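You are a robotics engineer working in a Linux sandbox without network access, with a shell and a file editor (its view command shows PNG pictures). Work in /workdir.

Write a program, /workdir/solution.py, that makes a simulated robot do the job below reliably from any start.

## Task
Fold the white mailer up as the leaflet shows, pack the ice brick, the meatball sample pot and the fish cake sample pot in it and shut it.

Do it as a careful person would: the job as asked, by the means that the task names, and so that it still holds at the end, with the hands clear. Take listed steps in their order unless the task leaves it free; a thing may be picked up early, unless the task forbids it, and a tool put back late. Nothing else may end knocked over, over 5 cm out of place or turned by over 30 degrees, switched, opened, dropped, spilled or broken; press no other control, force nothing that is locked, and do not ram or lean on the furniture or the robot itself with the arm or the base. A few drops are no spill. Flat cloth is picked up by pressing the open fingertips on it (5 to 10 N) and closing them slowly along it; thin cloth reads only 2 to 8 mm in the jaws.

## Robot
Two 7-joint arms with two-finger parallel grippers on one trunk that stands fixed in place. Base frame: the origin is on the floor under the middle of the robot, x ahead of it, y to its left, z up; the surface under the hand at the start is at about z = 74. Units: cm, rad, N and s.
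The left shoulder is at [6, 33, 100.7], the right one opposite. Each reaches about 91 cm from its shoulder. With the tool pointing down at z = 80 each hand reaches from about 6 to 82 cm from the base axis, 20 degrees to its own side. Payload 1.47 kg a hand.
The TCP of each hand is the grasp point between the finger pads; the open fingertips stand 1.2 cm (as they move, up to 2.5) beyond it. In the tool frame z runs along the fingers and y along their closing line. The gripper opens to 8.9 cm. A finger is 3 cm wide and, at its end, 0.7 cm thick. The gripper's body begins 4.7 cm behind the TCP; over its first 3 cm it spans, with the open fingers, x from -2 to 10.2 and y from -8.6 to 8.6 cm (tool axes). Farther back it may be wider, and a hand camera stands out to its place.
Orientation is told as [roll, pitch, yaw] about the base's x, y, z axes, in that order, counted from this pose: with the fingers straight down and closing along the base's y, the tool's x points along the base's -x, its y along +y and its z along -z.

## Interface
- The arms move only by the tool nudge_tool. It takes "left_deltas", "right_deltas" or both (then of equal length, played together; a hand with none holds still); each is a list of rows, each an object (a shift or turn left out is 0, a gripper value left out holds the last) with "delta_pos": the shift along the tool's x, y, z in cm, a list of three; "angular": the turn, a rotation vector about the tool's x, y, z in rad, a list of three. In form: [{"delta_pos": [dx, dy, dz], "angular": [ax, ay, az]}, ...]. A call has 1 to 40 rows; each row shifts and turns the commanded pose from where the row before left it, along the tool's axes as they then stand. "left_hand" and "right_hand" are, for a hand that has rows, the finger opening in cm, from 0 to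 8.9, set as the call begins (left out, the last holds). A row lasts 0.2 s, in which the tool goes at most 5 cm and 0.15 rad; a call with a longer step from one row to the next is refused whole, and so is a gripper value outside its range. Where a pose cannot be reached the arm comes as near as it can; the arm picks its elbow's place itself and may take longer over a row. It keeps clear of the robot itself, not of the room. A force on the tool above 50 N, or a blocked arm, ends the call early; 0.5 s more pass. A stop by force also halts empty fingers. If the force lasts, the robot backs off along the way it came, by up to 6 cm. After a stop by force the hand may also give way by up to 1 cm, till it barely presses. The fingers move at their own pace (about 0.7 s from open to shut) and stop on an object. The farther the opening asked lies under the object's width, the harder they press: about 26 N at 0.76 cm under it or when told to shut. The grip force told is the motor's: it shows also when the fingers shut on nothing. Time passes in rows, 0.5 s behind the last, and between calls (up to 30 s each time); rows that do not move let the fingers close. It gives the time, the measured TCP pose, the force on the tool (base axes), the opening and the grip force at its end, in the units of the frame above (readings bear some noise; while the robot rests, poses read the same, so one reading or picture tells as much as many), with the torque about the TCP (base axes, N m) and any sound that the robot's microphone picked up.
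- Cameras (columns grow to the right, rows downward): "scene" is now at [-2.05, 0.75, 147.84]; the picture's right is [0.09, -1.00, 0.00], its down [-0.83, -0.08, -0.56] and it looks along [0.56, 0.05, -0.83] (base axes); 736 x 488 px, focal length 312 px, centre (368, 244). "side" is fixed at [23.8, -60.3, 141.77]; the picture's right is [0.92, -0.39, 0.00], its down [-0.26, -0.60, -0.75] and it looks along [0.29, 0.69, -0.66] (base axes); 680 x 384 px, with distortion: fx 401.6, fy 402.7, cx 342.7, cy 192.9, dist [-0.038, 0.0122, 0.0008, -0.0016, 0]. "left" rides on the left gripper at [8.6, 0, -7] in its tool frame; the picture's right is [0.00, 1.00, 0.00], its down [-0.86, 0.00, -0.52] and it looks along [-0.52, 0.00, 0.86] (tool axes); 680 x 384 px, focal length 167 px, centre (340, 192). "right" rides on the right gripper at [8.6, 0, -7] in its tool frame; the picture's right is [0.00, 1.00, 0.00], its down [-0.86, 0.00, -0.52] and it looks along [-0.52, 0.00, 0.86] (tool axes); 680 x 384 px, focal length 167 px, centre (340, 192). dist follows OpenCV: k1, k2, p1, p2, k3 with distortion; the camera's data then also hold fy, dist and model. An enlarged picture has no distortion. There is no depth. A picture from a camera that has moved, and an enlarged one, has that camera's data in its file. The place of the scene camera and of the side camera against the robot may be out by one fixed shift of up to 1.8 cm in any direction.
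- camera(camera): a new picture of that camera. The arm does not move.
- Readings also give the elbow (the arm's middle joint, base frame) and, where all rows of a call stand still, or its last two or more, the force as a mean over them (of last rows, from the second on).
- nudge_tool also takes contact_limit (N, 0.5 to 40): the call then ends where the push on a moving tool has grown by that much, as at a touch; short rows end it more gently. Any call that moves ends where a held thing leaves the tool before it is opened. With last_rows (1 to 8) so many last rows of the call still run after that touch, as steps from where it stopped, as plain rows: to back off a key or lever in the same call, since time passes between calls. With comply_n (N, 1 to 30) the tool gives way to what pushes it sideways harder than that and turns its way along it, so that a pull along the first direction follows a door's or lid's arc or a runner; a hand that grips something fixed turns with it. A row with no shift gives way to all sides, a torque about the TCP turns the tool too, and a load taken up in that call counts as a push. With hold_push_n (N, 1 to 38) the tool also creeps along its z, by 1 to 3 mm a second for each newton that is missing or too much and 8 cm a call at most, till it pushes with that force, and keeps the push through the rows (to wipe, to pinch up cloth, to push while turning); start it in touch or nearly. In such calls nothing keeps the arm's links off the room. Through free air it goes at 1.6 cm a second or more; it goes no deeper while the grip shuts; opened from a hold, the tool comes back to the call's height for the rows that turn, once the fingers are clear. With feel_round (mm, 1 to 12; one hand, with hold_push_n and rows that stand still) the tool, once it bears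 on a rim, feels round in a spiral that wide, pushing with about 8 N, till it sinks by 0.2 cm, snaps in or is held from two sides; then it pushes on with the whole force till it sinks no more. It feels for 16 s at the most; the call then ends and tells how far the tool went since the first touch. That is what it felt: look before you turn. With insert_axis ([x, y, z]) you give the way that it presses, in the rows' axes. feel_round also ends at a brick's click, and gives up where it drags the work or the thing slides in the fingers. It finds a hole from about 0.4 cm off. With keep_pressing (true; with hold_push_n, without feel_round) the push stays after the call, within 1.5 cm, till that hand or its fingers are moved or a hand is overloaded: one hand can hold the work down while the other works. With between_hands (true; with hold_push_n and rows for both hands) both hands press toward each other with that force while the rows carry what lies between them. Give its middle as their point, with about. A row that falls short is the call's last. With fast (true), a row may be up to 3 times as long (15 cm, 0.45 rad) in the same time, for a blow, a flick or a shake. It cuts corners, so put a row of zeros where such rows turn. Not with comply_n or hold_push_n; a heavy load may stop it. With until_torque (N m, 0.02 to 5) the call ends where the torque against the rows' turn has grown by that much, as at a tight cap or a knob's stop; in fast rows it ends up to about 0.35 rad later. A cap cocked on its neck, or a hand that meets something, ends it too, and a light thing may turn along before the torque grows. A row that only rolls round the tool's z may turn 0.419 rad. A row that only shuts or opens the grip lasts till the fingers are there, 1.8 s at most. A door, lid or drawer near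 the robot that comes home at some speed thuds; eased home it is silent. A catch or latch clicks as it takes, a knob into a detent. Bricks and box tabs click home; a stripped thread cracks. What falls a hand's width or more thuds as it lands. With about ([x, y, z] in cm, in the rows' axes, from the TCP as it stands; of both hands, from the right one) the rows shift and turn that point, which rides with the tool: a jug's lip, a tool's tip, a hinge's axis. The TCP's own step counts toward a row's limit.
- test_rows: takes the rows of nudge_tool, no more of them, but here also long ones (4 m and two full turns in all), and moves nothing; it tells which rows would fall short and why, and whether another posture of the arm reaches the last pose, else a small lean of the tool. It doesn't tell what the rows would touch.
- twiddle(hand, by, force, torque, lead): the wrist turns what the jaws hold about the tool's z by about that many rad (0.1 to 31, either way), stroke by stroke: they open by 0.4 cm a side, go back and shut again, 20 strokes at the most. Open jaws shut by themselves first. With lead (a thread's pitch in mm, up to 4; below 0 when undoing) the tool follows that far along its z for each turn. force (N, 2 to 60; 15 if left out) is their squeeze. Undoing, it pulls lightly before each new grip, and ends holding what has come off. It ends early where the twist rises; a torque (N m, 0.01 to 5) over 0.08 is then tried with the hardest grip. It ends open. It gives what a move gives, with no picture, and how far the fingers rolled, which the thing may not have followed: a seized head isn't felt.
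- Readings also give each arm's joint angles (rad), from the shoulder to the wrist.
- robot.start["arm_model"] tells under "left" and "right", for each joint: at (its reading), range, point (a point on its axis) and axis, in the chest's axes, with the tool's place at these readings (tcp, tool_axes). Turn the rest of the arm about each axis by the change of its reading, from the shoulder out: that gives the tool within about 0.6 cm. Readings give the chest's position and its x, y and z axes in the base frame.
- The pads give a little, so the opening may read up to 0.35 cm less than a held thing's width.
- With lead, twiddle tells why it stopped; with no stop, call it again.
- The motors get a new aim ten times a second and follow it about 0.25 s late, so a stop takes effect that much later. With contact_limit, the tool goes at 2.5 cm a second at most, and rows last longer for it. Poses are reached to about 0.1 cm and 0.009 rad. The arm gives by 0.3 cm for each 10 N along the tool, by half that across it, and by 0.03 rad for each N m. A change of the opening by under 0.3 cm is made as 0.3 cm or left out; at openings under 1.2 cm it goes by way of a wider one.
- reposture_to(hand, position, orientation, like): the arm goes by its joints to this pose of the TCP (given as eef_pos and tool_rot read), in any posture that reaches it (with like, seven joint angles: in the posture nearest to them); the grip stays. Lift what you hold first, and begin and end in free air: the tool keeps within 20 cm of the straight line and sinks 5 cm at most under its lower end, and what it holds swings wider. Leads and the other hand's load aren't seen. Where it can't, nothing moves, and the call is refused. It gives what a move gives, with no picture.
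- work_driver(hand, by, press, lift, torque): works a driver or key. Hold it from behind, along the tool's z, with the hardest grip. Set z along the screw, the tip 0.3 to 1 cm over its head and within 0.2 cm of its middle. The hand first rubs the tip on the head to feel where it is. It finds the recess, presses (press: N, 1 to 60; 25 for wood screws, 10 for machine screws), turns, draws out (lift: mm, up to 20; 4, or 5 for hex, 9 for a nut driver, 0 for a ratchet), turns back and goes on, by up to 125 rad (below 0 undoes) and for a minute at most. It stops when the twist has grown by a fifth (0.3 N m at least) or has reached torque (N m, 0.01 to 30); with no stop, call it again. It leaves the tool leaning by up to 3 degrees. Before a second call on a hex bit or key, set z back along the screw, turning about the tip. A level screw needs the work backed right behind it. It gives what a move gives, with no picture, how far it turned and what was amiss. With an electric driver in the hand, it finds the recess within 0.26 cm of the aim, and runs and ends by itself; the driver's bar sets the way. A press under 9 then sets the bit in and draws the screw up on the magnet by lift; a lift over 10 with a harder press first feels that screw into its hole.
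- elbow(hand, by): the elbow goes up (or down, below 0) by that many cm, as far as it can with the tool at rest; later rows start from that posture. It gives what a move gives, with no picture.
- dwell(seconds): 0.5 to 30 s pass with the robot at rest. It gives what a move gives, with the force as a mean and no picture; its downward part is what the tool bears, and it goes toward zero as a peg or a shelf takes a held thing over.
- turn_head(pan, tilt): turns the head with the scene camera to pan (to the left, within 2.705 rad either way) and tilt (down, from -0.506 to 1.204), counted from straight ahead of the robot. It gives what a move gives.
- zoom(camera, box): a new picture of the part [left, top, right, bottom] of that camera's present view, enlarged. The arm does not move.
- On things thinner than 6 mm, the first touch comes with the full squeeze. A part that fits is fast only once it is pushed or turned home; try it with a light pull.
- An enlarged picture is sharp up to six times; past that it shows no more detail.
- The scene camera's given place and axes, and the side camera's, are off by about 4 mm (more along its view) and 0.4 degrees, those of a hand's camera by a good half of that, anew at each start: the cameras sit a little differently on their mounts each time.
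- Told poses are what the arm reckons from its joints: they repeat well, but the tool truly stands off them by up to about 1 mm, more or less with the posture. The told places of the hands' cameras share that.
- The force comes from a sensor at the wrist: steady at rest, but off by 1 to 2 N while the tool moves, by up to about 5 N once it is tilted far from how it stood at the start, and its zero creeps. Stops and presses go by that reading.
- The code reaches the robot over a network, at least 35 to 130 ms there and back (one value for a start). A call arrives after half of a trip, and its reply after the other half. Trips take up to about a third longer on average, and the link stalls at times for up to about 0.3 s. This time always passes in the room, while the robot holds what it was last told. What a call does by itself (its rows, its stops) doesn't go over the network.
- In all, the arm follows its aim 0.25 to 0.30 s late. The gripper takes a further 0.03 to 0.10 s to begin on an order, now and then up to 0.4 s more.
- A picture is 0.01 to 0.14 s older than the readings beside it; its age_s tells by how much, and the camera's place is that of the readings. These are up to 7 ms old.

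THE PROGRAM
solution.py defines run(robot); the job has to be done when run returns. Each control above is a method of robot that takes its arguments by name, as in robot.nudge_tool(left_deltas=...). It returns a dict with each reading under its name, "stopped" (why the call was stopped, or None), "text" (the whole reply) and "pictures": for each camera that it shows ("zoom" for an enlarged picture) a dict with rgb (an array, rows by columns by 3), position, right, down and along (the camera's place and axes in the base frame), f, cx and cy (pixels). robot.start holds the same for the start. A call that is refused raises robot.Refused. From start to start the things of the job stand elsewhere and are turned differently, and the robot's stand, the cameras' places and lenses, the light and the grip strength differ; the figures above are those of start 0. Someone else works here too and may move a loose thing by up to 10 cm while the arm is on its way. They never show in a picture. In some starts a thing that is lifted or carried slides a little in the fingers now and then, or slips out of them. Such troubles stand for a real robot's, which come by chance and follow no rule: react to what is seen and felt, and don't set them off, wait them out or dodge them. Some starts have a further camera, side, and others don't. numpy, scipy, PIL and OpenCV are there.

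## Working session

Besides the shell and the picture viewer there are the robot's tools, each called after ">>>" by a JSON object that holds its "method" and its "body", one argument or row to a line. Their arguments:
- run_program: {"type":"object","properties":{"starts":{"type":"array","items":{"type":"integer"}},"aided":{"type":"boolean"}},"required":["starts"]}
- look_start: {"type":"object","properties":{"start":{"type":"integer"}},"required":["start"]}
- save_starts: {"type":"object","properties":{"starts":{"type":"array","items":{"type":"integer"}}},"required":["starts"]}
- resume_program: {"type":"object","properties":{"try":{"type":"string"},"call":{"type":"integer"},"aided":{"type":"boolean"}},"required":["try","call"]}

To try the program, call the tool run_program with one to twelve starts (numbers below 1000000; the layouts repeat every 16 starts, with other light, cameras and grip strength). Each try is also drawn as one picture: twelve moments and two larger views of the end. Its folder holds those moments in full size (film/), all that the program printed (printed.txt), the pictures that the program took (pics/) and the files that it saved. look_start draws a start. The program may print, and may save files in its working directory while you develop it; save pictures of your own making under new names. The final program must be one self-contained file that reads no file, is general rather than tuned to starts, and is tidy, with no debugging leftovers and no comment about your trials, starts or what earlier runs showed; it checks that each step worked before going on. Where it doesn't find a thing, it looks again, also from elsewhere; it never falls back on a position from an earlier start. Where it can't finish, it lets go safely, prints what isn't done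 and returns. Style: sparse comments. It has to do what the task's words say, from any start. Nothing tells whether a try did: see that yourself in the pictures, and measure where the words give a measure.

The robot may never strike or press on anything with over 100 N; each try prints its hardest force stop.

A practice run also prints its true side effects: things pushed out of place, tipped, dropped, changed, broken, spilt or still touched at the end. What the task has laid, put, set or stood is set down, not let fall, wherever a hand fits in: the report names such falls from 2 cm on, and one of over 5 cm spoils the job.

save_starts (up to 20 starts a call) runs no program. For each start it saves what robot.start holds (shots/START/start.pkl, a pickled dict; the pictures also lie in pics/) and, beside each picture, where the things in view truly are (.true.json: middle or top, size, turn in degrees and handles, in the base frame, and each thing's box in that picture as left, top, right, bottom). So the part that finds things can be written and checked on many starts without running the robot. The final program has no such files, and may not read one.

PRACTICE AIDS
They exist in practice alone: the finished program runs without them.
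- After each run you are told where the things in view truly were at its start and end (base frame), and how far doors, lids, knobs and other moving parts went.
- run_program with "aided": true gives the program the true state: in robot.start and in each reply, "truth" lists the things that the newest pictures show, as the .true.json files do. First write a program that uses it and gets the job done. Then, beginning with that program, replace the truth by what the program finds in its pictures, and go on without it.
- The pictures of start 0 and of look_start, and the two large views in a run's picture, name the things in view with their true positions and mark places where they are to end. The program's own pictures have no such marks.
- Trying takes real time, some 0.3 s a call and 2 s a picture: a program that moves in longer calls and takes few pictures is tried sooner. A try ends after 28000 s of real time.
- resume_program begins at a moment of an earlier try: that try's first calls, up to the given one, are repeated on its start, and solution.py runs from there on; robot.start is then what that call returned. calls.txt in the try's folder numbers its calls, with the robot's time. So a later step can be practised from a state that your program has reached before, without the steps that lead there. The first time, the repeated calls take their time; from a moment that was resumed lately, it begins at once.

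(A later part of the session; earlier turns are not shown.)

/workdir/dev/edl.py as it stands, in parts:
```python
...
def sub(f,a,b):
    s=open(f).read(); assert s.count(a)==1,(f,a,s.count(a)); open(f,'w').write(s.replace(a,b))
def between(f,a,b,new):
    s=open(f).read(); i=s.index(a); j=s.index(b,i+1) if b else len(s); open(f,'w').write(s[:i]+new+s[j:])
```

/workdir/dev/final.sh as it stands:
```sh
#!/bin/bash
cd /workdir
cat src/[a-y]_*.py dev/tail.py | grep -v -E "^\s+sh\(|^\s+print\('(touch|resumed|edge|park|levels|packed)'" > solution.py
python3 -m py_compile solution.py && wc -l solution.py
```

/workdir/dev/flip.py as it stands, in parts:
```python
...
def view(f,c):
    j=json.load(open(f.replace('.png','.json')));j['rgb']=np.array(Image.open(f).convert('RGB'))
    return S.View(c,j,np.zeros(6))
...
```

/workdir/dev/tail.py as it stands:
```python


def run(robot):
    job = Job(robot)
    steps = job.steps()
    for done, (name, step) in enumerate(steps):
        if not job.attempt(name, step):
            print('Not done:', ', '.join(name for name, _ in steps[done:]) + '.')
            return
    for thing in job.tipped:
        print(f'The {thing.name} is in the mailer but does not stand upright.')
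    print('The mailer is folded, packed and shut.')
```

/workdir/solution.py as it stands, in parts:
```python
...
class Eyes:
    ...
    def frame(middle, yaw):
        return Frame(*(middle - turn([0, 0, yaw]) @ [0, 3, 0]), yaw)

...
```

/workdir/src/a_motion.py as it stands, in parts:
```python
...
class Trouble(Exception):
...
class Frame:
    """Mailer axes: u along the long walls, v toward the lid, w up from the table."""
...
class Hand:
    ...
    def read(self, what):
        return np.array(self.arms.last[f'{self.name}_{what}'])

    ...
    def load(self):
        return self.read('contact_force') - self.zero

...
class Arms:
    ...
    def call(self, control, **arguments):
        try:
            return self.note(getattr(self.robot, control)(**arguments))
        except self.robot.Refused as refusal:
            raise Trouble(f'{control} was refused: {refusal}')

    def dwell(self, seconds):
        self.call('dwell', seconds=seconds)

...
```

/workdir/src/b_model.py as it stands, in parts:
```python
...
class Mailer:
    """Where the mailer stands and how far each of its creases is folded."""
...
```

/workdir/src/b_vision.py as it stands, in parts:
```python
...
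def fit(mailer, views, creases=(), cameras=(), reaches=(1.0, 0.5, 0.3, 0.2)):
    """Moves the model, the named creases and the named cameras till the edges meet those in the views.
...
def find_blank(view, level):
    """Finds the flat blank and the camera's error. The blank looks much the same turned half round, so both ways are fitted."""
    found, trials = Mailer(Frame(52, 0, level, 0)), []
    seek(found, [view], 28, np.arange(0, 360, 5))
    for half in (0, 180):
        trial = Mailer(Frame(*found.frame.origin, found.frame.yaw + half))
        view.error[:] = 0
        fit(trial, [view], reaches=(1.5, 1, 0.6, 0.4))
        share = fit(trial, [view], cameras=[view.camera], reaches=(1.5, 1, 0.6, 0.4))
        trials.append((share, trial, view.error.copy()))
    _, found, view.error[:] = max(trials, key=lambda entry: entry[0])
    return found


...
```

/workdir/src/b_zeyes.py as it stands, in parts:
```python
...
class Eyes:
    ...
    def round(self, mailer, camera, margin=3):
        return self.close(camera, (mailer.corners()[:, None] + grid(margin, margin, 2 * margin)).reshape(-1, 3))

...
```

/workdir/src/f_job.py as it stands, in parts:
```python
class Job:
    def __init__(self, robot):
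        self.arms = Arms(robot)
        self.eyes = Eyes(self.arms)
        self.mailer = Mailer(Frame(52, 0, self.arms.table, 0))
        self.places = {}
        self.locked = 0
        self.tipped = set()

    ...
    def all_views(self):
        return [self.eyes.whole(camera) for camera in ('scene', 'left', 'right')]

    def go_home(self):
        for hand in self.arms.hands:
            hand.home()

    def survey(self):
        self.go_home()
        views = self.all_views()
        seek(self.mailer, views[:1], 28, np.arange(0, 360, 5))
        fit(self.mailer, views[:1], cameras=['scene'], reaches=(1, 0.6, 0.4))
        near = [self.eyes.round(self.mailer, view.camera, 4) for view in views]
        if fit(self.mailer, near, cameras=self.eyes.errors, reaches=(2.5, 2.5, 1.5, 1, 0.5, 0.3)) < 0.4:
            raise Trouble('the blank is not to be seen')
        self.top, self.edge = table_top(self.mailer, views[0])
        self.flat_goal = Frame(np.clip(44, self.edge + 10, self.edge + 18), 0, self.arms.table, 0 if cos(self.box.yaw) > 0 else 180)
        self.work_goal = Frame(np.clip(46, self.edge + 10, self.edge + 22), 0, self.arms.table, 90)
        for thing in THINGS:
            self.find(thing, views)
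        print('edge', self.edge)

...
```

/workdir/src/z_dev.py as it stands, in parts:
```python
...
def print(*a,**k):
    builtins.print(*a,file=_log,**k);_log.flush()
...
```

```bash
cd /workdir && cat > /tmp/e1.py <<'EOF'
exec(open('/workdir/dev/edl.py').read())
sub('src/b_vision.py', '''    """Finds the flat blank and the camera's error. The blank looks much the same turned half round, so both ways are fitted."""''',
'''    """The flat blank, or None; it sets the camera's error. The blank looks alike turned half round, so both ways are fitted."""''')
sub('src/b_vision.py', '''    _, found, view.error[:] = max(trials, key=lambda entry: entry[0])
    return found
''', '''    share, found, view.error[:] = max(trials, key=lambda entry: entry[0])
    return found if share > 0.55 else None
''')
between('src/f_job.py', '''    def survey(self):''', '''        self.top, self.edge =''', '''    def find_mailer(self):
        """Looks for the blank, if need be with the head turned elsewhere. Returns the views that show it."""
        for pan in (0.25, -0.25, 0):
            for error in self.eyes.errors.values():
                error[:] = 0
            views = self.all_views()
            blank = find_blank(views[0], self.arms.table)
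            if blank:
                near = [self.eyes.round(blank, view.camera, 4) for view in views]
                if fit(blank, near, cameras=self.eyes.errors, reaches=(2.5, 2.5, 1.5, 1, 0.5, 0.3)) > 0.4:
                    self.mailer = blank
                    return views
            self.arms.call('turn_head', pan=pan, tilt=1.0)
            self.arms.dwell(0.5)
        raise Trouble('the blank is not to be seen')

    def survey(self):
        self.go_home()
        views = self.find_mailer()
''')
sub('src/f_job.py', "self.mailer = Mailer(Frame(52, 0, self.arms.table, 0))", "self.mailer = None")
EOF
python3 /tmp/e1.py && sed -n 1,60p src/f_job.py && cat dev/mk.sh dev/fault.py dev/full.py && cat src/z_dev.py | head -120; python3 - <<'EOF'
import pickle
for i in range(16):
    s=pickle.load(open(f'/workdir/shots/{i}/start.pkl','rb'))
    print(i,[ (k,v) for k,v in s.items() if 'head' in k], s['pictures']['scene']['position'])
EOF
```

```text
class Job:
    def __init__(self, robot):
        self.arms = Arms(robot)
        self.eyes = Eyes(self.arms)
        self.mailer = None
        self.places = {}
        self.locked = 0
        self.tipped = set()

    @property
    def box(self):
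        return self.mailer.frame

    @property
    def angles(self):
        return self.mailer.angles

    def look(self, creases=None, *hands):
        self.eyes.track(self.mailer, creases or {}, ['scene'] + [hand.name for hand in hands])

    def all_views(self):
        return [self.eyes.whole(camera) for camera in ('scene', 'left', 'right')]

    def go_home(self):
        for hand in self.arms.hands:
            hand.home()

    def find_mailer(self):
        """Looks for the blank, if need be with the head turned elsewhere. Returns the views that show it."""
        for pan in (0.25, -0.25, 0):
            for error in self.eyes.errors.values():
                error[:] = 0
            views = self.all_views()
            blank = find_blank(views[0], self.arms.table)
            if blank:
                near = [self.eyes.round(blank, view.camera, 4) for view in views]
                if fit(blank, near, cameras=self.eyes.errors, reaches=(2.5, 2.5, 1.5, 1, 0.5, 0.3)) > 0.4:
                    self.mailer = blank
                    return views
            self.arms.call('turn_head', pan=pan, tilt=1.0)
            self.arms.dwell(0.5)
        raise Trouble('the blank is not to be seen')

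    def survey(self):
        self.go_home()
        views = self.find_mailer()
        self.top, self.edge = table_top(self.mailer, views[0])
        self.flat_goal = Frame(np.clip(44, self.edge + 10, self.edge + 18), 0, self.arms.table, 0 if cos(self.box.yaw) > 0 else 180)
        self.work_goal = Frame(np.clip(46, self.edge + 10, self.edge + 22), 0, self.arms.table, 90)
        for thing in THINGS:
            self.find(thing, views)
        print('edge', self.edge)

    def find(self, thing, views):
        """Looks for a thing on the table: in these views, then with the hands at other places."""
        middle = np.array([self.edge + 24, 0, self.arms.table])
        for x, y in ((-20, 20), (-5, 25), (-12, 45), (None, None)):
            seen = self.eyes.spot(thing, views, middle, (25, 55))
#!/bin/bash
# mk.sh main [try call]
cd /workdir
( cat src/[a-y]_*.py; python3 - "$2" "$3" <<'P'
import sys,glob,pickle
st=None;n=int(sys.argv[2] or 0)
if sys.argv[1]:
    f=glob.glob(f'/workdir/runs/{sys.argv[1]}/state.pkl') or glob.glob(f'/workdir/runs/{sys.argv[1]}*/state.pkl')
    if f: st=pickle.load(open(f[0],'rb')).get(n)
    if st is None: print('no state',file=sys.stderr)
print(f'\nBASE={n}\nSTATE={st!r}')
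P
cat src/z_dev.py dev/$1.py ) > solution.py; python3 -m py_compile solution.py; rm -f /tmp/a.png
VERBOSE=False;CHEAT=False;STOP=None
SETS={99:(['walk','under','ear','r113','wing','lid 63'],{}),
 -33:(['132','tip','tilt','pinch ','tuck','lid 45'],{}),
 31:([],{BRICK:(-5,-1.2,6.3),MEATBALL:(5,-1.2,6.3),FISH_CAKE:(4.5,-1.7,5)}),
 57:(['pinched'],{BRICK:(-10.5,-1.3,6.3),MEATBALL:(12,-1.3,6.3),FISH_CAKE:(8.2,-1.3,6.3)})}
FS=[]
def faults():
    if not FS: FS.extend(SETS[int(round(T['white mailer']['yaw']))])
    return FS
_sv=Job.survey
def _s2(self):
    _sv(self);faults()
Job.survey=_s2
def sh(A,tag='',only=None):
    for f in faults()[0]:
        if tag==f or f in('pinch ','pinched') and tag.startswith(f):
            FS[0].remove(f);raise Trouble('injected '+f)
_stow=Job.stow
def _st(self,hand,thing,lean):
    d=faults()[1].pop(thing,None)
    if not d: return _stow(self,hand,thing,lean)
    box=self.box;s=hand.side
    over=lambda p,h:grasp_pose(hand,thing,box(*p,CARD+h),-box.v,lean)
    if self.is_packed(thing): return _stow(self,hand,thing,lean)
    hand.go(shifted(hand.goal,UP*6.6),over((s*18,-2),6.6),over(d[:2],6.3),over(d[:2],d[2]),step=3)
    hand.grip(thing.width+.6);print('dropped',thing.name);raise Slipped('injected')
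Job.stow=_st
VERBOSE=False;CHEAT=False;STOP=None


import builtins,pickle,traceback
np.set_printoptions(precision=2,suppress=True,linewidth=200)
_log=open('log.txt','w')
def print(*a,**k):
    builtins.print(*a,file=_log,**k);_log.flush()
T={}
_note=Arms.note
CALLS=[BASE-1]
STATES={}
MODEL={};LASTQ={}
def sing(name,q):
    m=MODEL[name];R=np.eye(3);t=np.zeros(3);P=[];W=[]
    for a,p,w,qq in zip(m['at'],m['point'],m['axis'],q):
        p=R@np.array(p)+t;w=R@np.array(w);P.append(p);W.append(w)
        r=Rotation.from_rotvec(w*(qq-a)).as_matrix();R=r@R;t=r@(t-p)+p
    x=R@np.array(m['tcp'])+t
    return np.linalg.svd(np.array([np.r_[np.cross(w,x-p),w*20] for p,w in zip(P,W)]))[1][-1]
def _n(self,r):
    CALLS[0]+=1
    for t in r.get('truth',None) or []:
        if isinstance(t,dict): T[t['name'].replace('white mailer ','')]=dict(t,call=CALLS[0])
    ex=[l for l in r.get('text','').split('\n') if 'heard' in l]
    if ex: print(CALLS[0],'NOTE',ex)
    for n in ('left','right'):
        q=r.get(n+'_joint angles')
        if q is not None and MODEL:
            q=np.array(q);sv=sing(n,q);lim=np.array(MODEL[n]['range']);mg=np.min(np.r_[q-lim[:,0],lim[:,1]-q])
            if (sv<3.5 or mg<.08) and np.abs(q-LASTQ.get(n,0)).max()>.05: print(CALLS[0],'SING',n,'%.1f'%sv,q);LASTQ[n]=q
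    if r.get('stopped') and 'as was asked' not in r['stopped']: print(CALLS[0],'STOP',r['stopped'][:100])
    return _note(self,r)
Arms.note=_n
NAMES={'front':'front wall','back':'back wall','lid':'lid','tuck':'tuck flap'}
for _s,_w in ((1,'right'),(-1,'left')):
    for _k,_v in {'front ear':'front ear','back ear':'back ear','wing':'lid wing','outer':'outer wall','top':'wall top','inner':'inner wall'}.items(): NAMES[_k,_s]=f'{_w} {_v}'
def short(k): return ''.join(w[0] for w in k.split()).upper() if k!='lid' else 'lid'
def sh(A,tag='',only=None):
    if not VERBOSE: return
    m=T.get('white mailer',{})
    print(CALLS[0],tag,'L',A.left.read('contact_force').round(1),'R',A.right.read('contact_force').round(1),m.get('centre'),m.get('yaw'),m.get('tilt'),' '.join('%s=%.0f'%(short(k),v['now']) for k,v in sorted(T.items()) if 'now' in v and abs(v['now'])>2 and v['call']==CALLS[0] and (only is None or short(k) in only)))
def bw(): return ''
DATA=[]
_close,_whole,_track,_spot=Eyes.close,Eyes.whole,Eyes.track,Eyes.spot
def _rec(f):
    def g(self,camera,*a):
        v=f(self,camera,*a);v.key=(CALLS[0],camera);return v
    return g
Eyes.close=_rec(_close);Eyes.whole=_rec(_whole)
def _t(self,m,creases,cameras):
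    c0=CALLS[0];before=(m.frame.origin.copy(),m.frame.yaw,dict(m.angles));err=None
    try: _track(self,m,creases,cameras)
    except Trouble as e: err=e
    t=T.get('white mailer')
    DATA.append(dict(calls=(c0,CALLS[0]),before=before,creases=creases,cameras=cameras,errors=copy.deepcopy(self.errors),truth=copy.deepcopy(T)))
    sup=np.sum(list(m.support.values()),0)
    s=f'{CALLS[0]} look {m.frame.origin[:2]} {m.frame.yaw:.1f} q={sup[0]/max(sup[1],1):.2f}'
    if t:
        d=m.frame.origin[:2]-t['centre'][:2];s+=f' err {d} {wrap(m.frame.yaw-t["yaw"]):.1f}'
    for k in creases:
        u=T.get(NAMES[k]);s+=f' {short(NAMES[k])}={m.angles[k]:.0f}'+(f'({u["now"]:.0f}{"" if u["call"]>c0 else "?"})' if u else '')+'[%d/%d]'%m.support[k]
    odd=err or sup[0]/max(sup[1],1)<.42 or not t or np.linalg.norm(d)>.3 or abs(wrap(m.frame.yaw-t["yaw"]))>1.2 or any(NAMES[k] in T and T[NAMES[k]]['call']>c0 and abs(T[NAMES[k]]['now']-m.angles[k])>3.5 for k in creases) or CALLS[0]-c0>len(cameras)
    print('!!' if odd else '..',s,err or '')
    if t and CHEAT:
        if np.linalg.norm(d)>.35 or err: m.frame=Frame(*t['centre'][:2],m.frame.origin[2],t['yaw']);print('CHEAT pose')
        for k in creases:
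            u=T.get(NAMES[k])
            if u and u['call']>c0 and abs(u['now']-m.angles[k])>6: m.angles[k]=u['now'];print('CHEAT',k)
    elif err: raise err
Eyes.track=_t
def _s(self,thing,views,*a):
    r=_spot(self,thing,views,*a);t=T.get(thing.name)
    print('!!' if t and r and np.linalg.norm(r[0][:2]-t['centre'][:2])>.45 and len(views)==1 else '..',CALLS[0],'spot',thing.name[:4],r and (r[0][:2],round(heading(r[1]))),t and r and ('err',r[0][:2]-t['centre'][:2],t['yaw']))
    return r
Eyes.spot=_s
_cal=Eyes.calibrate
def _c(self,m):
    _cal(self,m);t=T.get('white mailer');print('calibrated',self.errors,m.frame.origin,m.frame.yaw,t and (t['centre'],t['yaw']))
Eyes.calibrate=_c
def keep(J,stage):
    A=J.arms
    STATES[CALLS[0]]=pickle.dumps((stage,[(h.goal,h.rest,h.zero) for h in A.hands],T,A.table,J.eyes.errors,
        {k:(dict(vars(v[0]),rgb=None,grey=None,slopes={},error=None),v[1],v[2]) for k,v in J.eyes.mounts.items()},
        (J.box.origin,J.box.yaw,J.angles),{t.name:p for t,p in J.places.items()},
        {k:((v.origin,v.yaw) if isinstance(v,Frame) else v.astype(np.float16) if k=='top' else v) for k,v in vars(J).items() if k not in('arms','eyes','mailer','places')}))
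def restore(J):
    A=J.arms
    stage,hs,t,A.table,errors,mounts,(o,y,an),pl,extra=pickle.loads(STATE);T.update(t)
    for h,(g,r,z) in zip(A.hands,hs): h.goal=g;h.rest=r;h.zero=z
    J.eyes.errors=errors
    for k,(d,a,b) in mounts.items():
        v=View.__new__(View);vars(v).update(d);v.error=errors[k];J.eyes.mounts[k]=v,a,b
    J.mailer=Mailer(Frame(*o,y),an);J.places={t:pl[t.name] for t in THINGS if t.name in pl}
    for k,v in extra.items(): setattr(J,k,Frame(*v[0],v[1]) if k.endswith('goal') else v.astype(float) if k=='top' else v)
    return stage
def run(robot):
    J=Job(robot);stage=restore(J) if STATE else None
    MODEL.update(robot.start.get('arm_model',{}))
    J.arms.note(robot.start)
    try:
        if 'main' in globals(): main(J)
        else:
            for name,step in J.steps():
                if stage not in (None,name): continue
                stage=None;keep(J,name);print('==','_'.join(name.replace("'s",'').split()[-2:]).replace('the_',''),CALLS[0],J.arms.last['t'])
                if name==STOP: break
                if not J.attempt(name,step): print('GAVE UP');break
            else: print('DONE',J.arms.last['t'])
    except Trouble as e: print('TROUBLE',e);sh(J.arms)
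    except Exception: print(traceback.format_exc())
    keep(J,'end');pickle.dump(STATES,open('state.pkl','wb'));pickle.dump(DATA,open('looks.pkl','wb'))
0 [('head pan, tilt', [0.091, 0.977])] [ -2.05   0.75 147.84]
1 [('head pan, tilt', [-0.072, 0.674])] [-1.3000e-01 -7.3000e-01  1.5064e+02]
2 [('head pan, tilt', [-0.028, 0.963])] [ -1.92  -0.23 147.96]
3 [('head pan, tilt', [-0.34, 0.909])] [ -2.02  -2.9  148.41]
4 [('head pan, tilt', [0.035, 0.853])] [ -1.14   0.31 148.92]
5 [('head pan, tilt', [0.234, 0.941])] [ -1.97   1.96 148.15]
6 [('head pan, tilt', [0.0, 0.932])] [-1.6900e+00 -1.0000e-02  1.4821e+02]
7 [('head pan, tilt', [-0.07, 0.998])] [ -2.21  -0.56 147.67]
8 [('head pan, tilt', [0.014, 0.955])] [-1.8400e+00  1.1000e-01  1.4803e+02]
9 [('head pan, tilt', [-0.257, 0.963])] [ -2.18  -2.11 147.97]
10 [('head pan, tilt', [0.086, 1.052])] [ -2.65   0.65 147.24]
11 [('head pan, tilt', [0.044, 1.002])] [ -2.22   0.35 147.64]
12 [('head pan, tilt', [0.021, 1.028])] [ -2.42   0.16 147.43]
13 [('head pan, tilt', [-0.148, 0.944])] [ -1.86  -1.25 148.11]
14 [('head pan, tilt', [0.042, 1.019])] [ -2.37   0.33 147.5 ]
15 [('head pan, tilt', [-0.063, 0.984])] [ -2.09  -0.51 147.78]
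```

```bash
cd /workdir && dev/final.sh && cp solution.py dev/final_v4.py.txt && cat >> solution.py <<'EOF'


_fb, _n = find_blank, [0]
def find_blank(view, level):
    _n[0] += 1
    r = _fb(view, level)
    print('blank', _n[0], r and (r.frame.origin, r.frame.yaw))
    return None if _n[0] == 1 else r
EOF
python3 -m py_compile solution.py; cat dev/ends.py dev/cnt.py
```

```text
1661 solution.py
import sys,glob
from PIL import Image,ImageDraw
ds=sorted(glob.glob('/workdir/runs/'+sys.argv[1]));T=[]
for d in ds:
    fs=sorted(glob.glob(d+'/pics/*_zoom.png'),key=lambda s:int(s.split('/')[-1].split('_')[0]))[-3:]
    row=Image.new('RGB',(520,146))
    for i,f in enumerate(fs[:2]):
        im=Image.open(f);im.thumbnail((260,146));row.paste(im,(260*i,0))
    ImageDraw.Draw(row).text((2,2),d.split('/')[-1],fill='yellow');T.append(row)
o=Image.new('RGB',(520*3,146*((len(T)+2)//3)))
for i,t in enumerate(T):o.paste(t,(520*(i%3),146*(i//3)))
o.save('/tmp/a.png')
import sys,glob,collections
for d in sorted(glob.glob('/workdir/runs/'+sys.argv[1])):
    L=[l.split() for l in open(d+'/calls.txt')];t=0;c=collections.Counter();s=''
    for l in L:
        if len(l)<4: continue
        k=l[3];now=float(l[1])
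        if k=='dwell': k='fold' if now-t>5 else 'calib'
        c[k]+=1;t=now
    print(d[14:],{k:v for k,v in c.items()})
```

>>> {"method": "run_program", "body": {
  "starts": [2000,2017]
}}

```text
start 2000: the program ran to its end; ended at 889 s after 496 calls; force stops 0; side effects: none; picture: runs/086_start2000/film.png
truly, at the start (base frame, cm): white mailer middle [52.0, 7.2, 74.1], turned 99.0 degrees; ice brick middle [47.2, -28.3, 75.0], turned 64.0 degrees; white mailer inside top [51.6, 7.1, 74.3], turned 99.0 degrees; meatball sample pot middle [39.6, 48.1, 75.1], turned -134.0 degrees; fish cake sample pot middle [42.9, 34.1, 75.1], turned 141.0 degrees; white mailer right inner wall middle [49.3, 24.8, 74.1], turned to 0.0 degrees (shut 90.0, open 0.0); white mailer left lid wing middle [38.2, -5.2, 74.1], turned to 0.0 degrees (shut 90.0, open 0.0); white mailer right wall top middle [49.8, 22.0, 74.1], turned to -0.0 degrees (shut 90.0, open 0.0); white mailer left back ear middle [46.2, -5.1, 74.1], turned to 0.0 degrees (shut 90.0, open 0.0); white mailer lid middle [36.8, 4.8, 74.1], turned to -0.0 degrees (shut 90.0, open 0.0); white mailer right outer wall middle [50.2, 19.0, 74.1], turned to -0.0 degrees (shut 90.0, open 0.0); white mailer back wall middle [44.3, 6.0, 74.1], turned to -0.0 degrees (shut 90.0, open 0.0); white mailer tuck flap middle [29.6, 3.7, 74.1], turned to -0.0 degrees (shut 90.0, open 0.0); white mailer left outer wall middle [53.9, -4.7, 74.1], turned to -0.0 degrees (shut 90.0, open 0.0); white mailer right front ear middle [57.9, 19.4, 74.1], turned to -0.0 degrees (shut 90.0, open 0.0); white mailer left wall top middle [54.3, -7.7, 74.1], turned to -0.0 degrees (shut 90.0, open 0.0)
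truly, at the end (base frame, cm): white mailer middle [46.8, 0.0, 74.1], turned 87.0 degrees; ice brick middle [46.1, -4.5, 75.3], turned 88.0 degrees; white mailer inside top [46.4, 0.0, 74.3], turned 87.0 degrees; meatball sample pot middle [44.3, 2.2, 75.4], turned -168.0 degrees; fish cake sample pot middle [48.5, 4.2, 75.4], turned 137.0 degrees; white mailer left wall top middle [46.3, -9.0, 79.4], turned to 90.9 degrees (shut 90.0, open 0.0); white mailer right wall top middle [47.2, 9.0, 79.5], turned to 90.4 degrees (shut 90.0, open 0.0); white mailer right back ear middle [44.4, 9.1, 76.6], turned to 89.4 degrees (shut 90.0, open 0.0); white mailer left outer wall middle [46.3, -9.4, 76.8], turned to 89.5 degrees (shut 90.0, open 0.0); white mailer left back ear middle [43.5, -8.9, 76.6], turned to 89.4 degrees (shut 90.0, open 0.0); white mailer right outer wall middle [47.2, 9.3, 76.8], turned to 89.5 degrees (shut 90.0, open 0.0); white mailer left inner wall middle [46.4, -8.6, 76.9], turned to 88.3 degrees (shut 90.0, open 0.0); white mailer right inner wall middle [47.2, 8.6, 76.9], turned to 88.8 degrees (shut 90.0, open 0.0); white mailer left lid wing middle [46.3, -8.1, 77.3], turned to 94.1 degrees (shut 90.0, open 0.0); white mailer right lid wing middle [47.1, 8.1, 77.3], turned to 92.2 degrees (shut 90.0, open 0.0); white mailer left front ear middle [49.3, -9.2, 76.7], turned to 89.4 degrees (shut 90.0, open 0.0)
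truly, parts that move: white mailer right inner wall turns from 90 (shut) to 0 (open) degrees: 0 at the start, 0 to 109.4 on the way, 88.8 at the end; white mailer left lid wing turns from 90 (shut) to 0 (open) degrees: 0 at the start, -0.7 to 158.5 on the way, 94.1 at the end; white mailer right wall top turns from 90 (shut) to 0 (open) degrees: -0 at the start, -0 to 99.4 on the way, 90.4 at the end; white mailer left back ear turns from 90 (shut) to 0 (open) degrees: 0 at the start, -25.9 to 155.3 on the way, 89.4 at the end; white mailer lid turns from 90 (shut) to 0 (open) degrees: -0 at the start, -0.9 to 91.2 on the way, 91.2 at the end; white mailer right outer wall turns from 90 (shut) to 0 (open) degrees: -0 at the start, -0 to 90.5 on the way, 89.5 at the end; white mailer back wall turns from 90 (shut) to 0 (open) degrees: -0 at the start, -0 to 147.1 on the way, 91.4 at the end; white mailer tuck flap turns from 90 (shut) to 0 (open) degrees: -0 at the start, -0.2 to 124.6 on the way, 88.3 at the end
blank 1 (array([51.29437851,  6.08631953, 74.        ]), np.float64(458.47468280398886))
blank 2 (array([51.25913855,  6.08412044, 74.        ]), np.float64(458.4614289754599))
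The mailer is folded, packed and shut.

start 2017: the program ran to its end; ended at 887 s after 487 calls; force stops 0; side effects: none; picture: runs/086_start2017/film.png
truly, at the start (base frame, cm): white mailer middle [64.6, 7.7, 74.1], turned 136.0 degrees; ice brick middle [64.8, -22.5, 75.0], turned 145.0 degrees; white mailer inside top [64.3, 7.4, 74.3], turned 136.0 degrees; meatball sample pot middle [61.4, 36.9, 75.1], turned 132.0 degrees; fish cake sample pot middle [57.6, 28.7, 75.1], turned 109.0 degrees; white mailer right inner wall middle [51.7, 20.1, 74.1], turned to 0.0 degrees (shut 90.0, open 0.0); white mailer right wall top middle [53.8, 18.1, 74.1], turned to -0.0 degrees (shut 90.0, open 0.0); white mailer tuck flap middle [48.8, -8.7, 74.1], turned to -0.0 degrees (shut 90.0, open 0.0); white mailer right front ear middle [61.8, 21.0, 74.1], turned to -0.0 degrees (shut 90.0, open 0.0); white mailer right outer wall middle [56.0, 16.0, 74.1], turned to -0.0 degrees (shut 90.0, open 0.0); white mailer lid middle [53.9, -3.4, 74.1], turned to -0.0 degrees (shut 90.0, open 0.0); white mailer right lid wing middle [46.6, 3.5, 74.1], turned to 0.0 degrees (shut 90.0, open 0.0); white mailer left lid wing middle [61.1, -10.5, 74.1], turned to 0.0 degrees (shut 90.0, open 0.0); white mailer right back ear middle [51.2, 10.0, 74.1], turned to 0.0 degrees (shut 90.0, open 0.0); white mailer back wall middle [59.2, 2.1, 74.1], turned to -0.0 degrees (shut 90.0, open 0.0); white mailer left back ear middle [67.4, -5.6, 74.1], turned to 0.0 degrees (shut 90.0, open 0.0)
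truly, at the end (base frame, cm): white mailer middle [54.8, 5.3, 74.1], turned 130.0 degrees; ice brick middle [57.1, 1.5, 75.3], turned 130.0 degrees; white mailer inside top [54.5, 5.0, 74.3], turned 130.0 degrees; meatball sample pot middle [51.9, 5.3, 75.4], turned 141.0 degrees; fish cake sample pot middle [53.6, 9.8, 75.4], turned 148.0 degrees; white mailer right lid wing middle [44.4, 9.7, 84.5], turned to 0.3 degrees (shut 90.0, open 0.0); white mailer right wall top middle [49.0, 12.1, 79.5], turned to 88.9 degrees (shut 90.0, open 0.0); white mailer right front ear middle [51.2, 14.0, 76.6], turned to 89.4 degrees (shut 90.0, open 0.0); white mailer right outer wall middle [48.8, 12.4, 76.8], turned to 89.5 degrees (shut 90.0, open 0.0); white mailer right inner wall middle [49.2, 11.9, 76.9], turned to 90.3 degrees (shut 90.0, open 0.0); white mailer right back ear middle [46.8, 10.3, 76.7], turned to 89.4 degrees (shut 90.0, open 0.0); white mailer tuck flap middle [50.9, 1.9, 91.7], turned to 0.1 degrees (shut 90.0, open 0.0); white mailer left lid wing middle [57.5, -5.7, 84.5], turned to 1.4 degrees (shut 90.0, open 0.0); white mailer lid middle [50.9, 1.9, 84.4], turned to -0.2 degrees (shut 90.0, open 0.0)
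truly, parts that move: white mailer right inner wall turns from 90 (shut) to 0 (open) degrees: 0 at the start, 0 to 108.3 on the way, 90.3 at the end; white mailer right wall top turns from 90 (shut) to 0 (open) degrees: -0 at the start, -0 to 99.2 on the way, 88.9 at the end; white mailer tuck flap turns from 90 (shut) to 0 (open) degrees: -0 at the start, -0 to 2.4 on the way, 0.1 at the end; white mailer right front ear turns from 90 (shut) to 0 (open) degrees: -0 at the start, -0 to 152.6 on the way, 89.4 at the end; white mailer right outer wall turns from 90 (shut) to 0 (open) degrees: -0 at the start, -0 to 90.5 on the way, 89.5 at the end; white mailer lid turns from 90 (shut) to 0 (open) degrees: -0 at the start, -0.3 to 7.6 on the way, -0.2 at the end; white mailer right lid wing turns from 90 (shut) to 0 (open) degrees: 0 at the start, 0 to 0.4 on the way, 0.3 at the end; white mailer left lid wing turns from 90 (shut) to 0 (open) degrees: 0 at the start, 0 to 1.5 on the way, 1.4 at the end
blank 1 (array([65.3057799 ,  6.04726317, 74.        ]), np.float64(135.74606779214423))
blank 2 (array([65.24526239,  6.05833751, 74.        ]), np.float64(135.78415789236317))
Trying to fold the lid's flaps: a move ended early: right hand out of reach, approached as far as the arm can: row 13 (row 13: the arm is stretched; short by 0.2 cm and 0.105 rad).
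Trying to fold the lid's flaps: a move ended early: right hand out of reach, approached as far as the arm can: row 1 (row 1: the arm is stretched; short by 0.3 cm and 0.087 rad).
Trying to fold the lid's flaps: a move ended early: right hand out of reach, approached as far as the arm can: row 1 (row 1: the arm is stretched; short by 0.3 cm and 0.105 rad).
Trying to fold the lid's flaps: a move ended early: right hand out of reach, approached as far as the arm can: row 1 (row 1: the arm is stretched; short by 0.3 cm and 0.105 rad).
Not done: fold the lid's flaps, shut the lid.
```

View /workdir/runs/086_start2017/film.png

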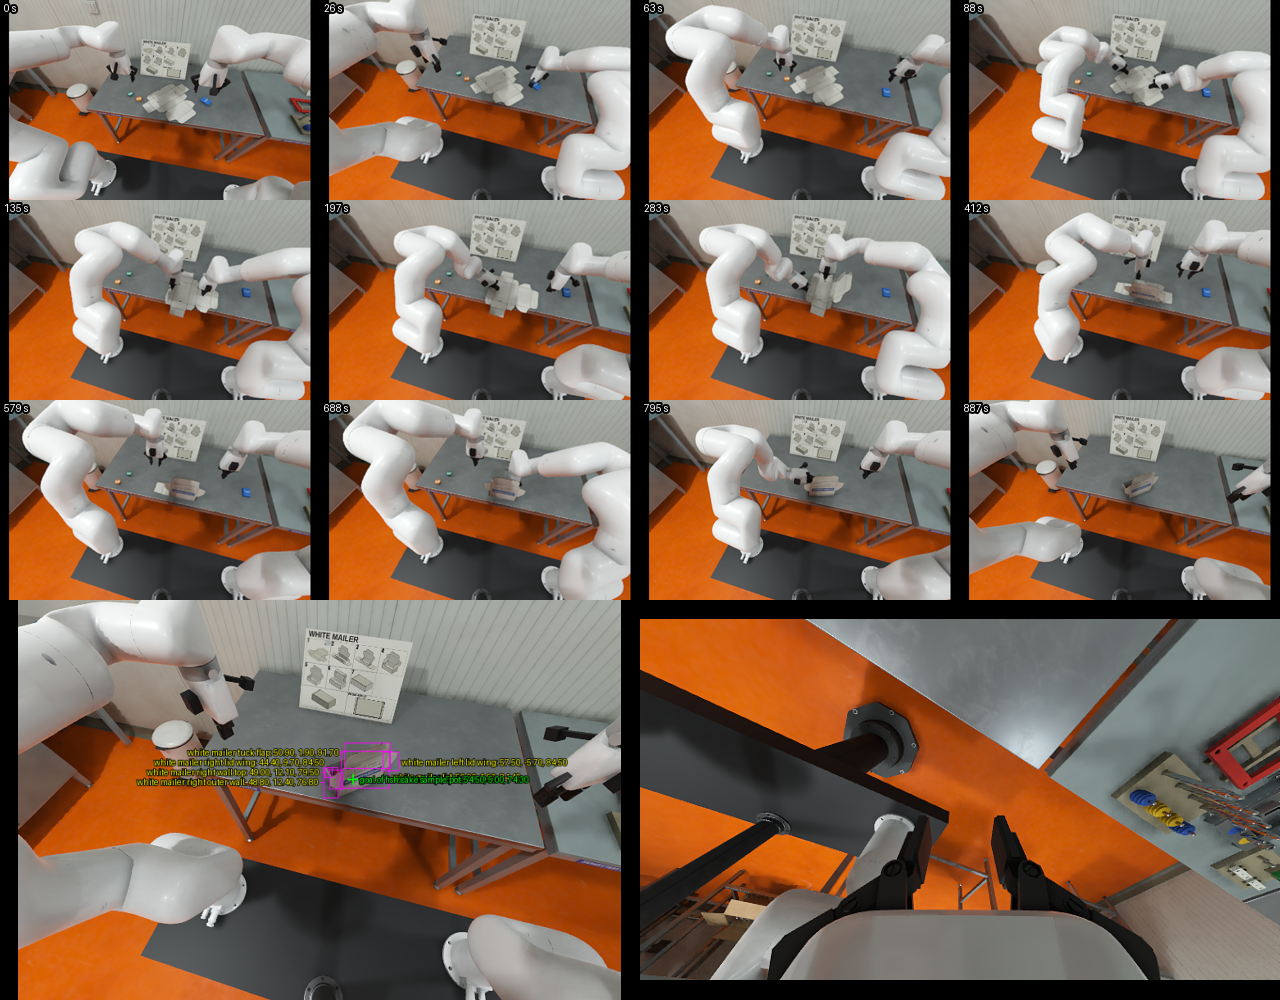

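```bash
cd /workdir && dev/final.sh; ls runs/086_start2017 runs/086_start2017/film; tail -120 runs/086_start2017/calls.txt | cut -c1-170; ls runs/086_start2017/pics/*.png | tail -50 | xargs -n1 basename | tr '\n' ' '
```

```text
1661 solution.py
runs/086_start2017:
calls.txt
film
film.png
pics
printed.txt
solution.py

runs/086_start2017/film:
00_0s.png
01_26s.png
02_63s.png
03_88s.png
04_135s.png
05_197s.png
06_283s.png
07_412s.png
08_579s.png
09_688s.png
10_795s.png
11_887s.png
368 692.6 s nudge_tool
369 694.3 s nudge_tool
370 695.3 s nudge_tool
371 696.4 s nudge_tool
372 698.5 s nudge_tool
373 698.6 s zoom
374 698.7 s zoom
375 698.9 s zoom
376 700.1 s nudge_tool
377 702.0 s nudge_tool
378 702.0 s zoom
379 702.2 s zoom
380 702.3 s zoom
381 704.8 s nudge_tool
382 704.9 s camera
383 706.0 s nudge_tool
384 708.7 s nudge_tool
385 710.5 s nudge_tool
386 714.8 s nudge_tool
387 715.8 s nudge_tool
388 717.4 s nudge_tool
389 718.2 s nudge_tool
390 719.8 s nudge_tool
391 720.9 s nudge_tool
392 722.1 s nudge_tool
393 724.4 s nudge_tool
394 724.5 s zoom
395 724.6 s zoom
396 724.8 s zoom
397 726.0 s nudge_tool
398 727.8 s nudge_tool
399 727.9 s zoom
400 728.1 s zoom
401 728.2 s zoom
402 730.9 s nudge_tool
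403 731.0 s camera
404 732.1 s nudge_tool
405 734.8 s nudge_tool
406 736.8 s nudge_tool
407 741.1 s nudge_tool
408 742.1 s nudge_tool
409 743.7 s nudge_tool
410 744.5 s nudge_tool
411 745.8 s nudge_tool
412 747.4 s nudge_tool
413 748.5 s nudge_tool
414 749.6 s nudge_tool
415 751.6 s nudge_tool
416 751.8 s zoom
417 751.9 s zoom
418 752.1 s zoom
419 753.4 s nudge_tool
420 755.3 s nudge_tool
421 755.4 s zoom
422 755.5 s zoom
423 755.7 s zoom
424 760.9 s nudge_tool
425 762.6 s nudge_tool
426 764.4 s nudge_tool
427 765.3 s nudge_tool
428 770.9 s nudge_tool
429 772.2 s nudge_tool
430 776.8 s nudge_tool
431 785.4 s dwell
432 789.3 s nudge_tool
433 794.5 s nudge_tool
434 794.6 s zoom
435 794.8 s zoom
436 795.4 s camera
437 795.5 s camera
438 796.2 s zoom
439 796.3 s zoom
440 802.8 s nudge_tool
441 804.0 s nudge_tool
442 808.7 s nudge_tool
443 817.3 s dwell
444 821.3 s nudge_tool
445 826.6 s nudge_tool
446 826.8 s zoom
447 826.9 s zoom
448 827.5 s camera
449 827.7 s camera
450 828.4 s zoom
451 828.5 s zoom
452 832.2 s nudge_tool
453 833.8 s nudge_tool
454 835.1 s nudge_tool
455 835.9 s nudge_tool
456 838.5 s reposture_to
457 841.5 s reposture_to
458 845.0 s nudge_tool
459 845.1 s zoom
460 845.2 s zoom
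461 845.4 s zoom
462 847.5 s nudge_tool
463 849.2 s nudge_tool
464 850.0 s nudge_tool
465 850.9 s nudge_tool
466 853.4 s reposture_to
467 856.3 s reposture_to
468 859.7 s nudge_tool
469 859.8 s zoom
470 860.0 s zoom
471 860.1 s zoom
472 862.9 s nudge_tool
473 864.7 s nudge_tool
474 865.5 s nudge_tool
475 866.4 s nudge_tool
476 868.9 s reposture_to
477 871.9 s reposture_to
478 875.4 s nudge_tool
479 875.5 s zoom
480 875.6 s zoom
481 875.8 s zoom
482 878.2 s nudge_tool
483 879.9 s nudge_tool
484 880.7 s nudge_tool
485 881.6 s nudge_tool
486 884.1 s reposture_to
487 887.0 s reposture_to
365_zoom.png 366_zoom.png 398_zoom.png 399_zoom.png 400_zoom.png 402_zoom.png 403_zoom.png 404_zoom.png 406_right.png 420_zoom.png 421_zoom.png 422_zoom.png 425_zoom.png 426_zoom.png 427_zoom.png 429_left.png 442_zoom.png 443_zoom.png 444_zoom.png 447_zoom.png 448_zoom.png 449_zoom.png 451_left.png 464_zoom.png 465_zoom.png 466_zoom.png 469_zoom.png 470_zoom.png 471_zoom.png 483_zoom.png 484_zoom.png 485_scene.png 486_right.png 487_zoom.png 488_zoom.png 495_zoom.png 496_zoom.png 497_scene.png 498_right.png 499_zoom.png 500_zoom.png 508_zoom.png 509_zoom.png 510_zoom.png 518_zoom.png 519_zoom.png 520_zoom.png 529_zoom.png 530_zoom.png 531_zoom.png 
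```

```bash
cd /workdir && cat dev/mont.py; python3 - <<'EOF'
from PIL import Image,ImageDraw
import json
fs='469_zoom 470_zoom 471_zoom 483_zoom 484_zoom 485_scene 486_right 487_zoom 488_zoom 495_zoom 499_zoom 500_zoom'.split()
o=Image.new('RGB',(1600,900))
for i,f in enumerate(fs):
    im=Image.open(f'/workdir/runs/086_start2017/pics/{f}.png');im.thumbnail((400,300));o.paste(im,(400*(i%4),300*(i//4)));ImageDraw.Draw(o).text((400*(i%4)+3,300*(i//4)+3),f,fill='yellow')
    print(f,json.load(open(f'/workdir/runs/086_start2017/pics/{f}.json'))['position'])
o.save('/tmp/a.png')
EOF
cat src/e_shut.py
```

```text
import sys,glob
from PIL import Image,ImageDraw
# mont.py run pattern cols [scale] [idx...]
run=sorted(glob.glob(f'/workdir/runs/{sys.argv[1]}*'))[-1] if sys.argv[1]!='last' else sorted(glob.glob('/workdir/runs/*'),key=lambda s:int(s.split('/')[-1].split('_')[0]))[-1]
f=sorted(glob.glob(run+'/'+sys.argv[2]));c=int(sys.argv[3]);sc=float(sys.argv[4]) if len(sys.argv)>4 else 1
if len(sys.argv)>5: f=eval('f['+sys.argv[5]+']') if ':' in sys.argv[5] else [f[int(i)] for i in sys.argv[5].split(',')]
ims=[Image.open(x) for x in f];w=int(max(i.width for i in ims)*sc);h=int(max(i.height for i in ims)*sc)
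W=Image.new('RGB',(w*c,h*((len(ims)+c-1)//c)))
for j,i in enumerate(ims):
    i=i.resize((int(i.width*sc),int(i.height*sc)),Image.LANCZOS);ImageDraw.Draw(i).text((3,3),f[j].split('/')[-1],fill=(255,0,0));W.paste(i,((j%c)*w,(j//c)*h))
W.save('/tmp/a.png');print(run,len(f),W.size)
469_zoom [-2.43, 1.97, 147.67]
470_zoom [65.38, 20.44, 101.43]
471_zoom [65.29, -21.43, 101.36]
483_zoom [-2.44, 1.97, 147.67]
484_zoom [65.13, -21.31, 101.45]
485_scene [-2.43, 1.97, 147.67]
486_right [65.13, -21.32, 101.45]
487_zoom [-2.43, 1.97, 147.67]
488_zoom [65.13, -21.32, 101.45]
495_zoom [-2.43, 1.97, 147.67]
499_zoom [-2.43, 1.97, 147.67]
500_zoom [72.93, -13.79, 101.36]


LID_HINGE = (5.15, 5.44)
LID = 9.96


def level_pose(hand, box, point, roll=0):
    """The hand lies level and points in from its own side, the camera up or rolled toward the front."""
    out = box.u * hand.side
    return hand.pose(point, -out * cos(roll) - box.v * sin(roll), out * 90)


def pinch_level(hand, box, point, roll):
    out = box.u * hand.side
    hand.rest = level_pose(hand, box, point, roll)
    hand.go(shifted(hand.rest, out * 14 + UP * 6), shifted(hand.rest, out * 9), width=5)
    hand.go(hand.rest, step=2)
    hand.grip(0)
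    hand.go(shifted(hand.rest, UP * -0.4), step=0.4)
    sh(hand.arms, f'pinched {hand.width}')


def release_level(hand, box):
    hand.go(hand.rest, step=0.4)
    hand.grip(2.5)
    hand.by(box.u * hand.side * 10, step=2.5)


def fold_tuck(hand, box, overfold):
    out = box.u * hand.side

    def pose(angle, off=0.):
        along = UP * cos(angle) - box.v * sin(angle)
        normal = box.v * cos(angle) + UP * sin(angle)
        corner = np.interp(angle, (85, 95), (1.5, -1.5))
        point = box(hand.side * 2, 5.15, 5.44 + LID) + along * np.interp(angle, (85, 95), (3.9, 3.1)) + normal * (CARD / 2 + off)
        return hand.pose(point, -box.v, out * 15, (corner, 0, TIP))

    hand.go(shifted(pose(0, 2), out * 14 + UP * 5), shifted(pose(0, 2), UP * 4), width=0)
    hand.go(pose(0, 2), step=2)
    hand.go(*sweep(pose, 0, 85), *sweep(pose, 95, overfold), step=0.9)
    sh(hand.arms, 'tuck')
    hand.arms.dwell(8)
    hand.go(*sweep(pose, overfold, 95), shifted(pose(95), UP * 5), step=1.2)
    hand.by(out * 18)
    sh(hand.arms, 'rel')


def fold_wing(hand, box, overfold):
    out = box.u * hand.side

    def pose(angle, off=0.):
        along = out * cos(angle) - box.v * sin(angle)
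        normal = out * sin(angle) + box.v * cos(angle)
        corner = np.interp(angle, (85, 95), (0.4, -0.4))
        point = box(hand.side * 8.17, 5.15, 11.3) + along * 3.4 + normal * (CARD / 2 + off) + box.v * corner
        return level_pose(hand, box, point)

    hand.go(shifted(pose(0, 2), out * 12 + UP * 6), shifted(pose(0, 2), out * 5), width=0)
    hand.go(pose(0, 2), step=2)
    hand.go(*sweep(pose, 0, overfold), step=0.9)
    sh(hand.arms, 'wing')
    hand.arms.dwell(8)
    sh(hand.arms, 'dwelt')
    hand.go(*sweep(pose, overfold, 90), shifted(pose(90), out * 9), step=1.2)
    sh(hand.arms, 'rel')


def pinch_tuck(hand, box):
    pinch_level(hand, box, box(hand.side * 5.2, 5.15 - 2.7 * sin(80), 5.44 + LID + 2.7 * cos(80)), 80)


def release_tuck(hand, box):
    hand.go(hand.rest, step=0.4)
    hand.grip(1.4)
    hand.by((UP * cos(80) - box.v * sin(80)) * 5.5, box.u * hand.side * 10, step=1.5)
    sh(hand.arms, 'flaps')


def hold_side(hand, box):
    out = box.u * hand.side
    hand.go(hand.pose(box(hand.side * 17, -3.3, 11), -box.v, out * 55), width=0)
    hold_down(hand, box(hand.side * 8.62, -3.3, 5.4), -box.v, out * 55, 15)
    sh(hand.arms, 'hold')


def shut_lid(hand, holder, box, start):
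    """One finger brings the lid down while the other tips the tuck flap in behind the front wall."""
    def on_lid(lid, radius, off=CARD / 2):
        return box(0, *LID_HINGE) + (UP * cos(lid) - box.v * sin(lid)) * radius + (box.v * cos(lid) + UP * sin(lid)) * off

    def on_tuck(lid, tuck):
        a = lid + tuck
        return on_lid(lid, LID, 0) + (UP * cos(a) - box.v * sin(a)) * 2.2 + (box.v * cos(a) + UP * sin(a)) * CARD / 2

    def pose(lid, width, lean=0., off=CARD / 2):
        rear = width / 2 + np.interp(lid - lean, (85, 95), (0, 0.4))
        return hand.pose(on_lid(lid, 6, off), box.u * hand.side, -box.v * lean, (0, -hand.side * rear, reach(width)))

    def straddle(lid, tuck):
        line = on_tuck(lid, tuck) - on_lid(lid, 6)
        return np.linalg.norm(line), -np.degrees(np.arcsin(unit(line)[2]))

    def lowering(lid, off=CARD / 2):
        return pose(lid, 8.9, -10 * lid / 45, off)

    hand.go(shifted(lowering(start, 1.5), box.u * hand.side * 12 + UP * 9), shifted(lowering(start, 1.5), UP * 7), width=8.9)
    hand.go(lowering(start, 1.5), step=2)
    hand.go(*sweep(lowering, start, 45), step=0.8)
    sh(hand.arms, 'lid 45')
    for tuck in (60, 80, 95, 107):
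        width, lean = straddle(45, tuck)
        hand.go(pose(45, width, lean), width=width, step=0.5, settle=2)
        sh(hand.arms, f'tuck {tuck} {width:.1f} {lean:.0f}')
    for lid in (54, 63, 70, 77):
        hand.go(pose(lid, *straddle(lid, 107)), step=0.6, settle=1)
        sh(hand.arms, f'lid {lid}')
    for width in (5.5, 7):
        hand.go(pose(77, width, 10), width=width, step=0.6)
    sh(hand.arms, 'opened')
    # The holder's fingertip overhangs the wall and would catch the lid.
    out = box.u * holder.side
    holder.go(holder.rest, shifted(holder.rest, out * 1.5 + UP), shifted(holder.rest, out * 5 + UP * 6), step=1)
    sh(hand.arms, 'opened 2')
    for lid in (82, 87, 90, 93, 95):
        hand.go(pose(lid, 7, 0), step=0.5, settle=1)
        sh(hand.arms, f'lid {lid}')
    hand.by(UP * 8)
    sh(hand.arms, 'released')
```

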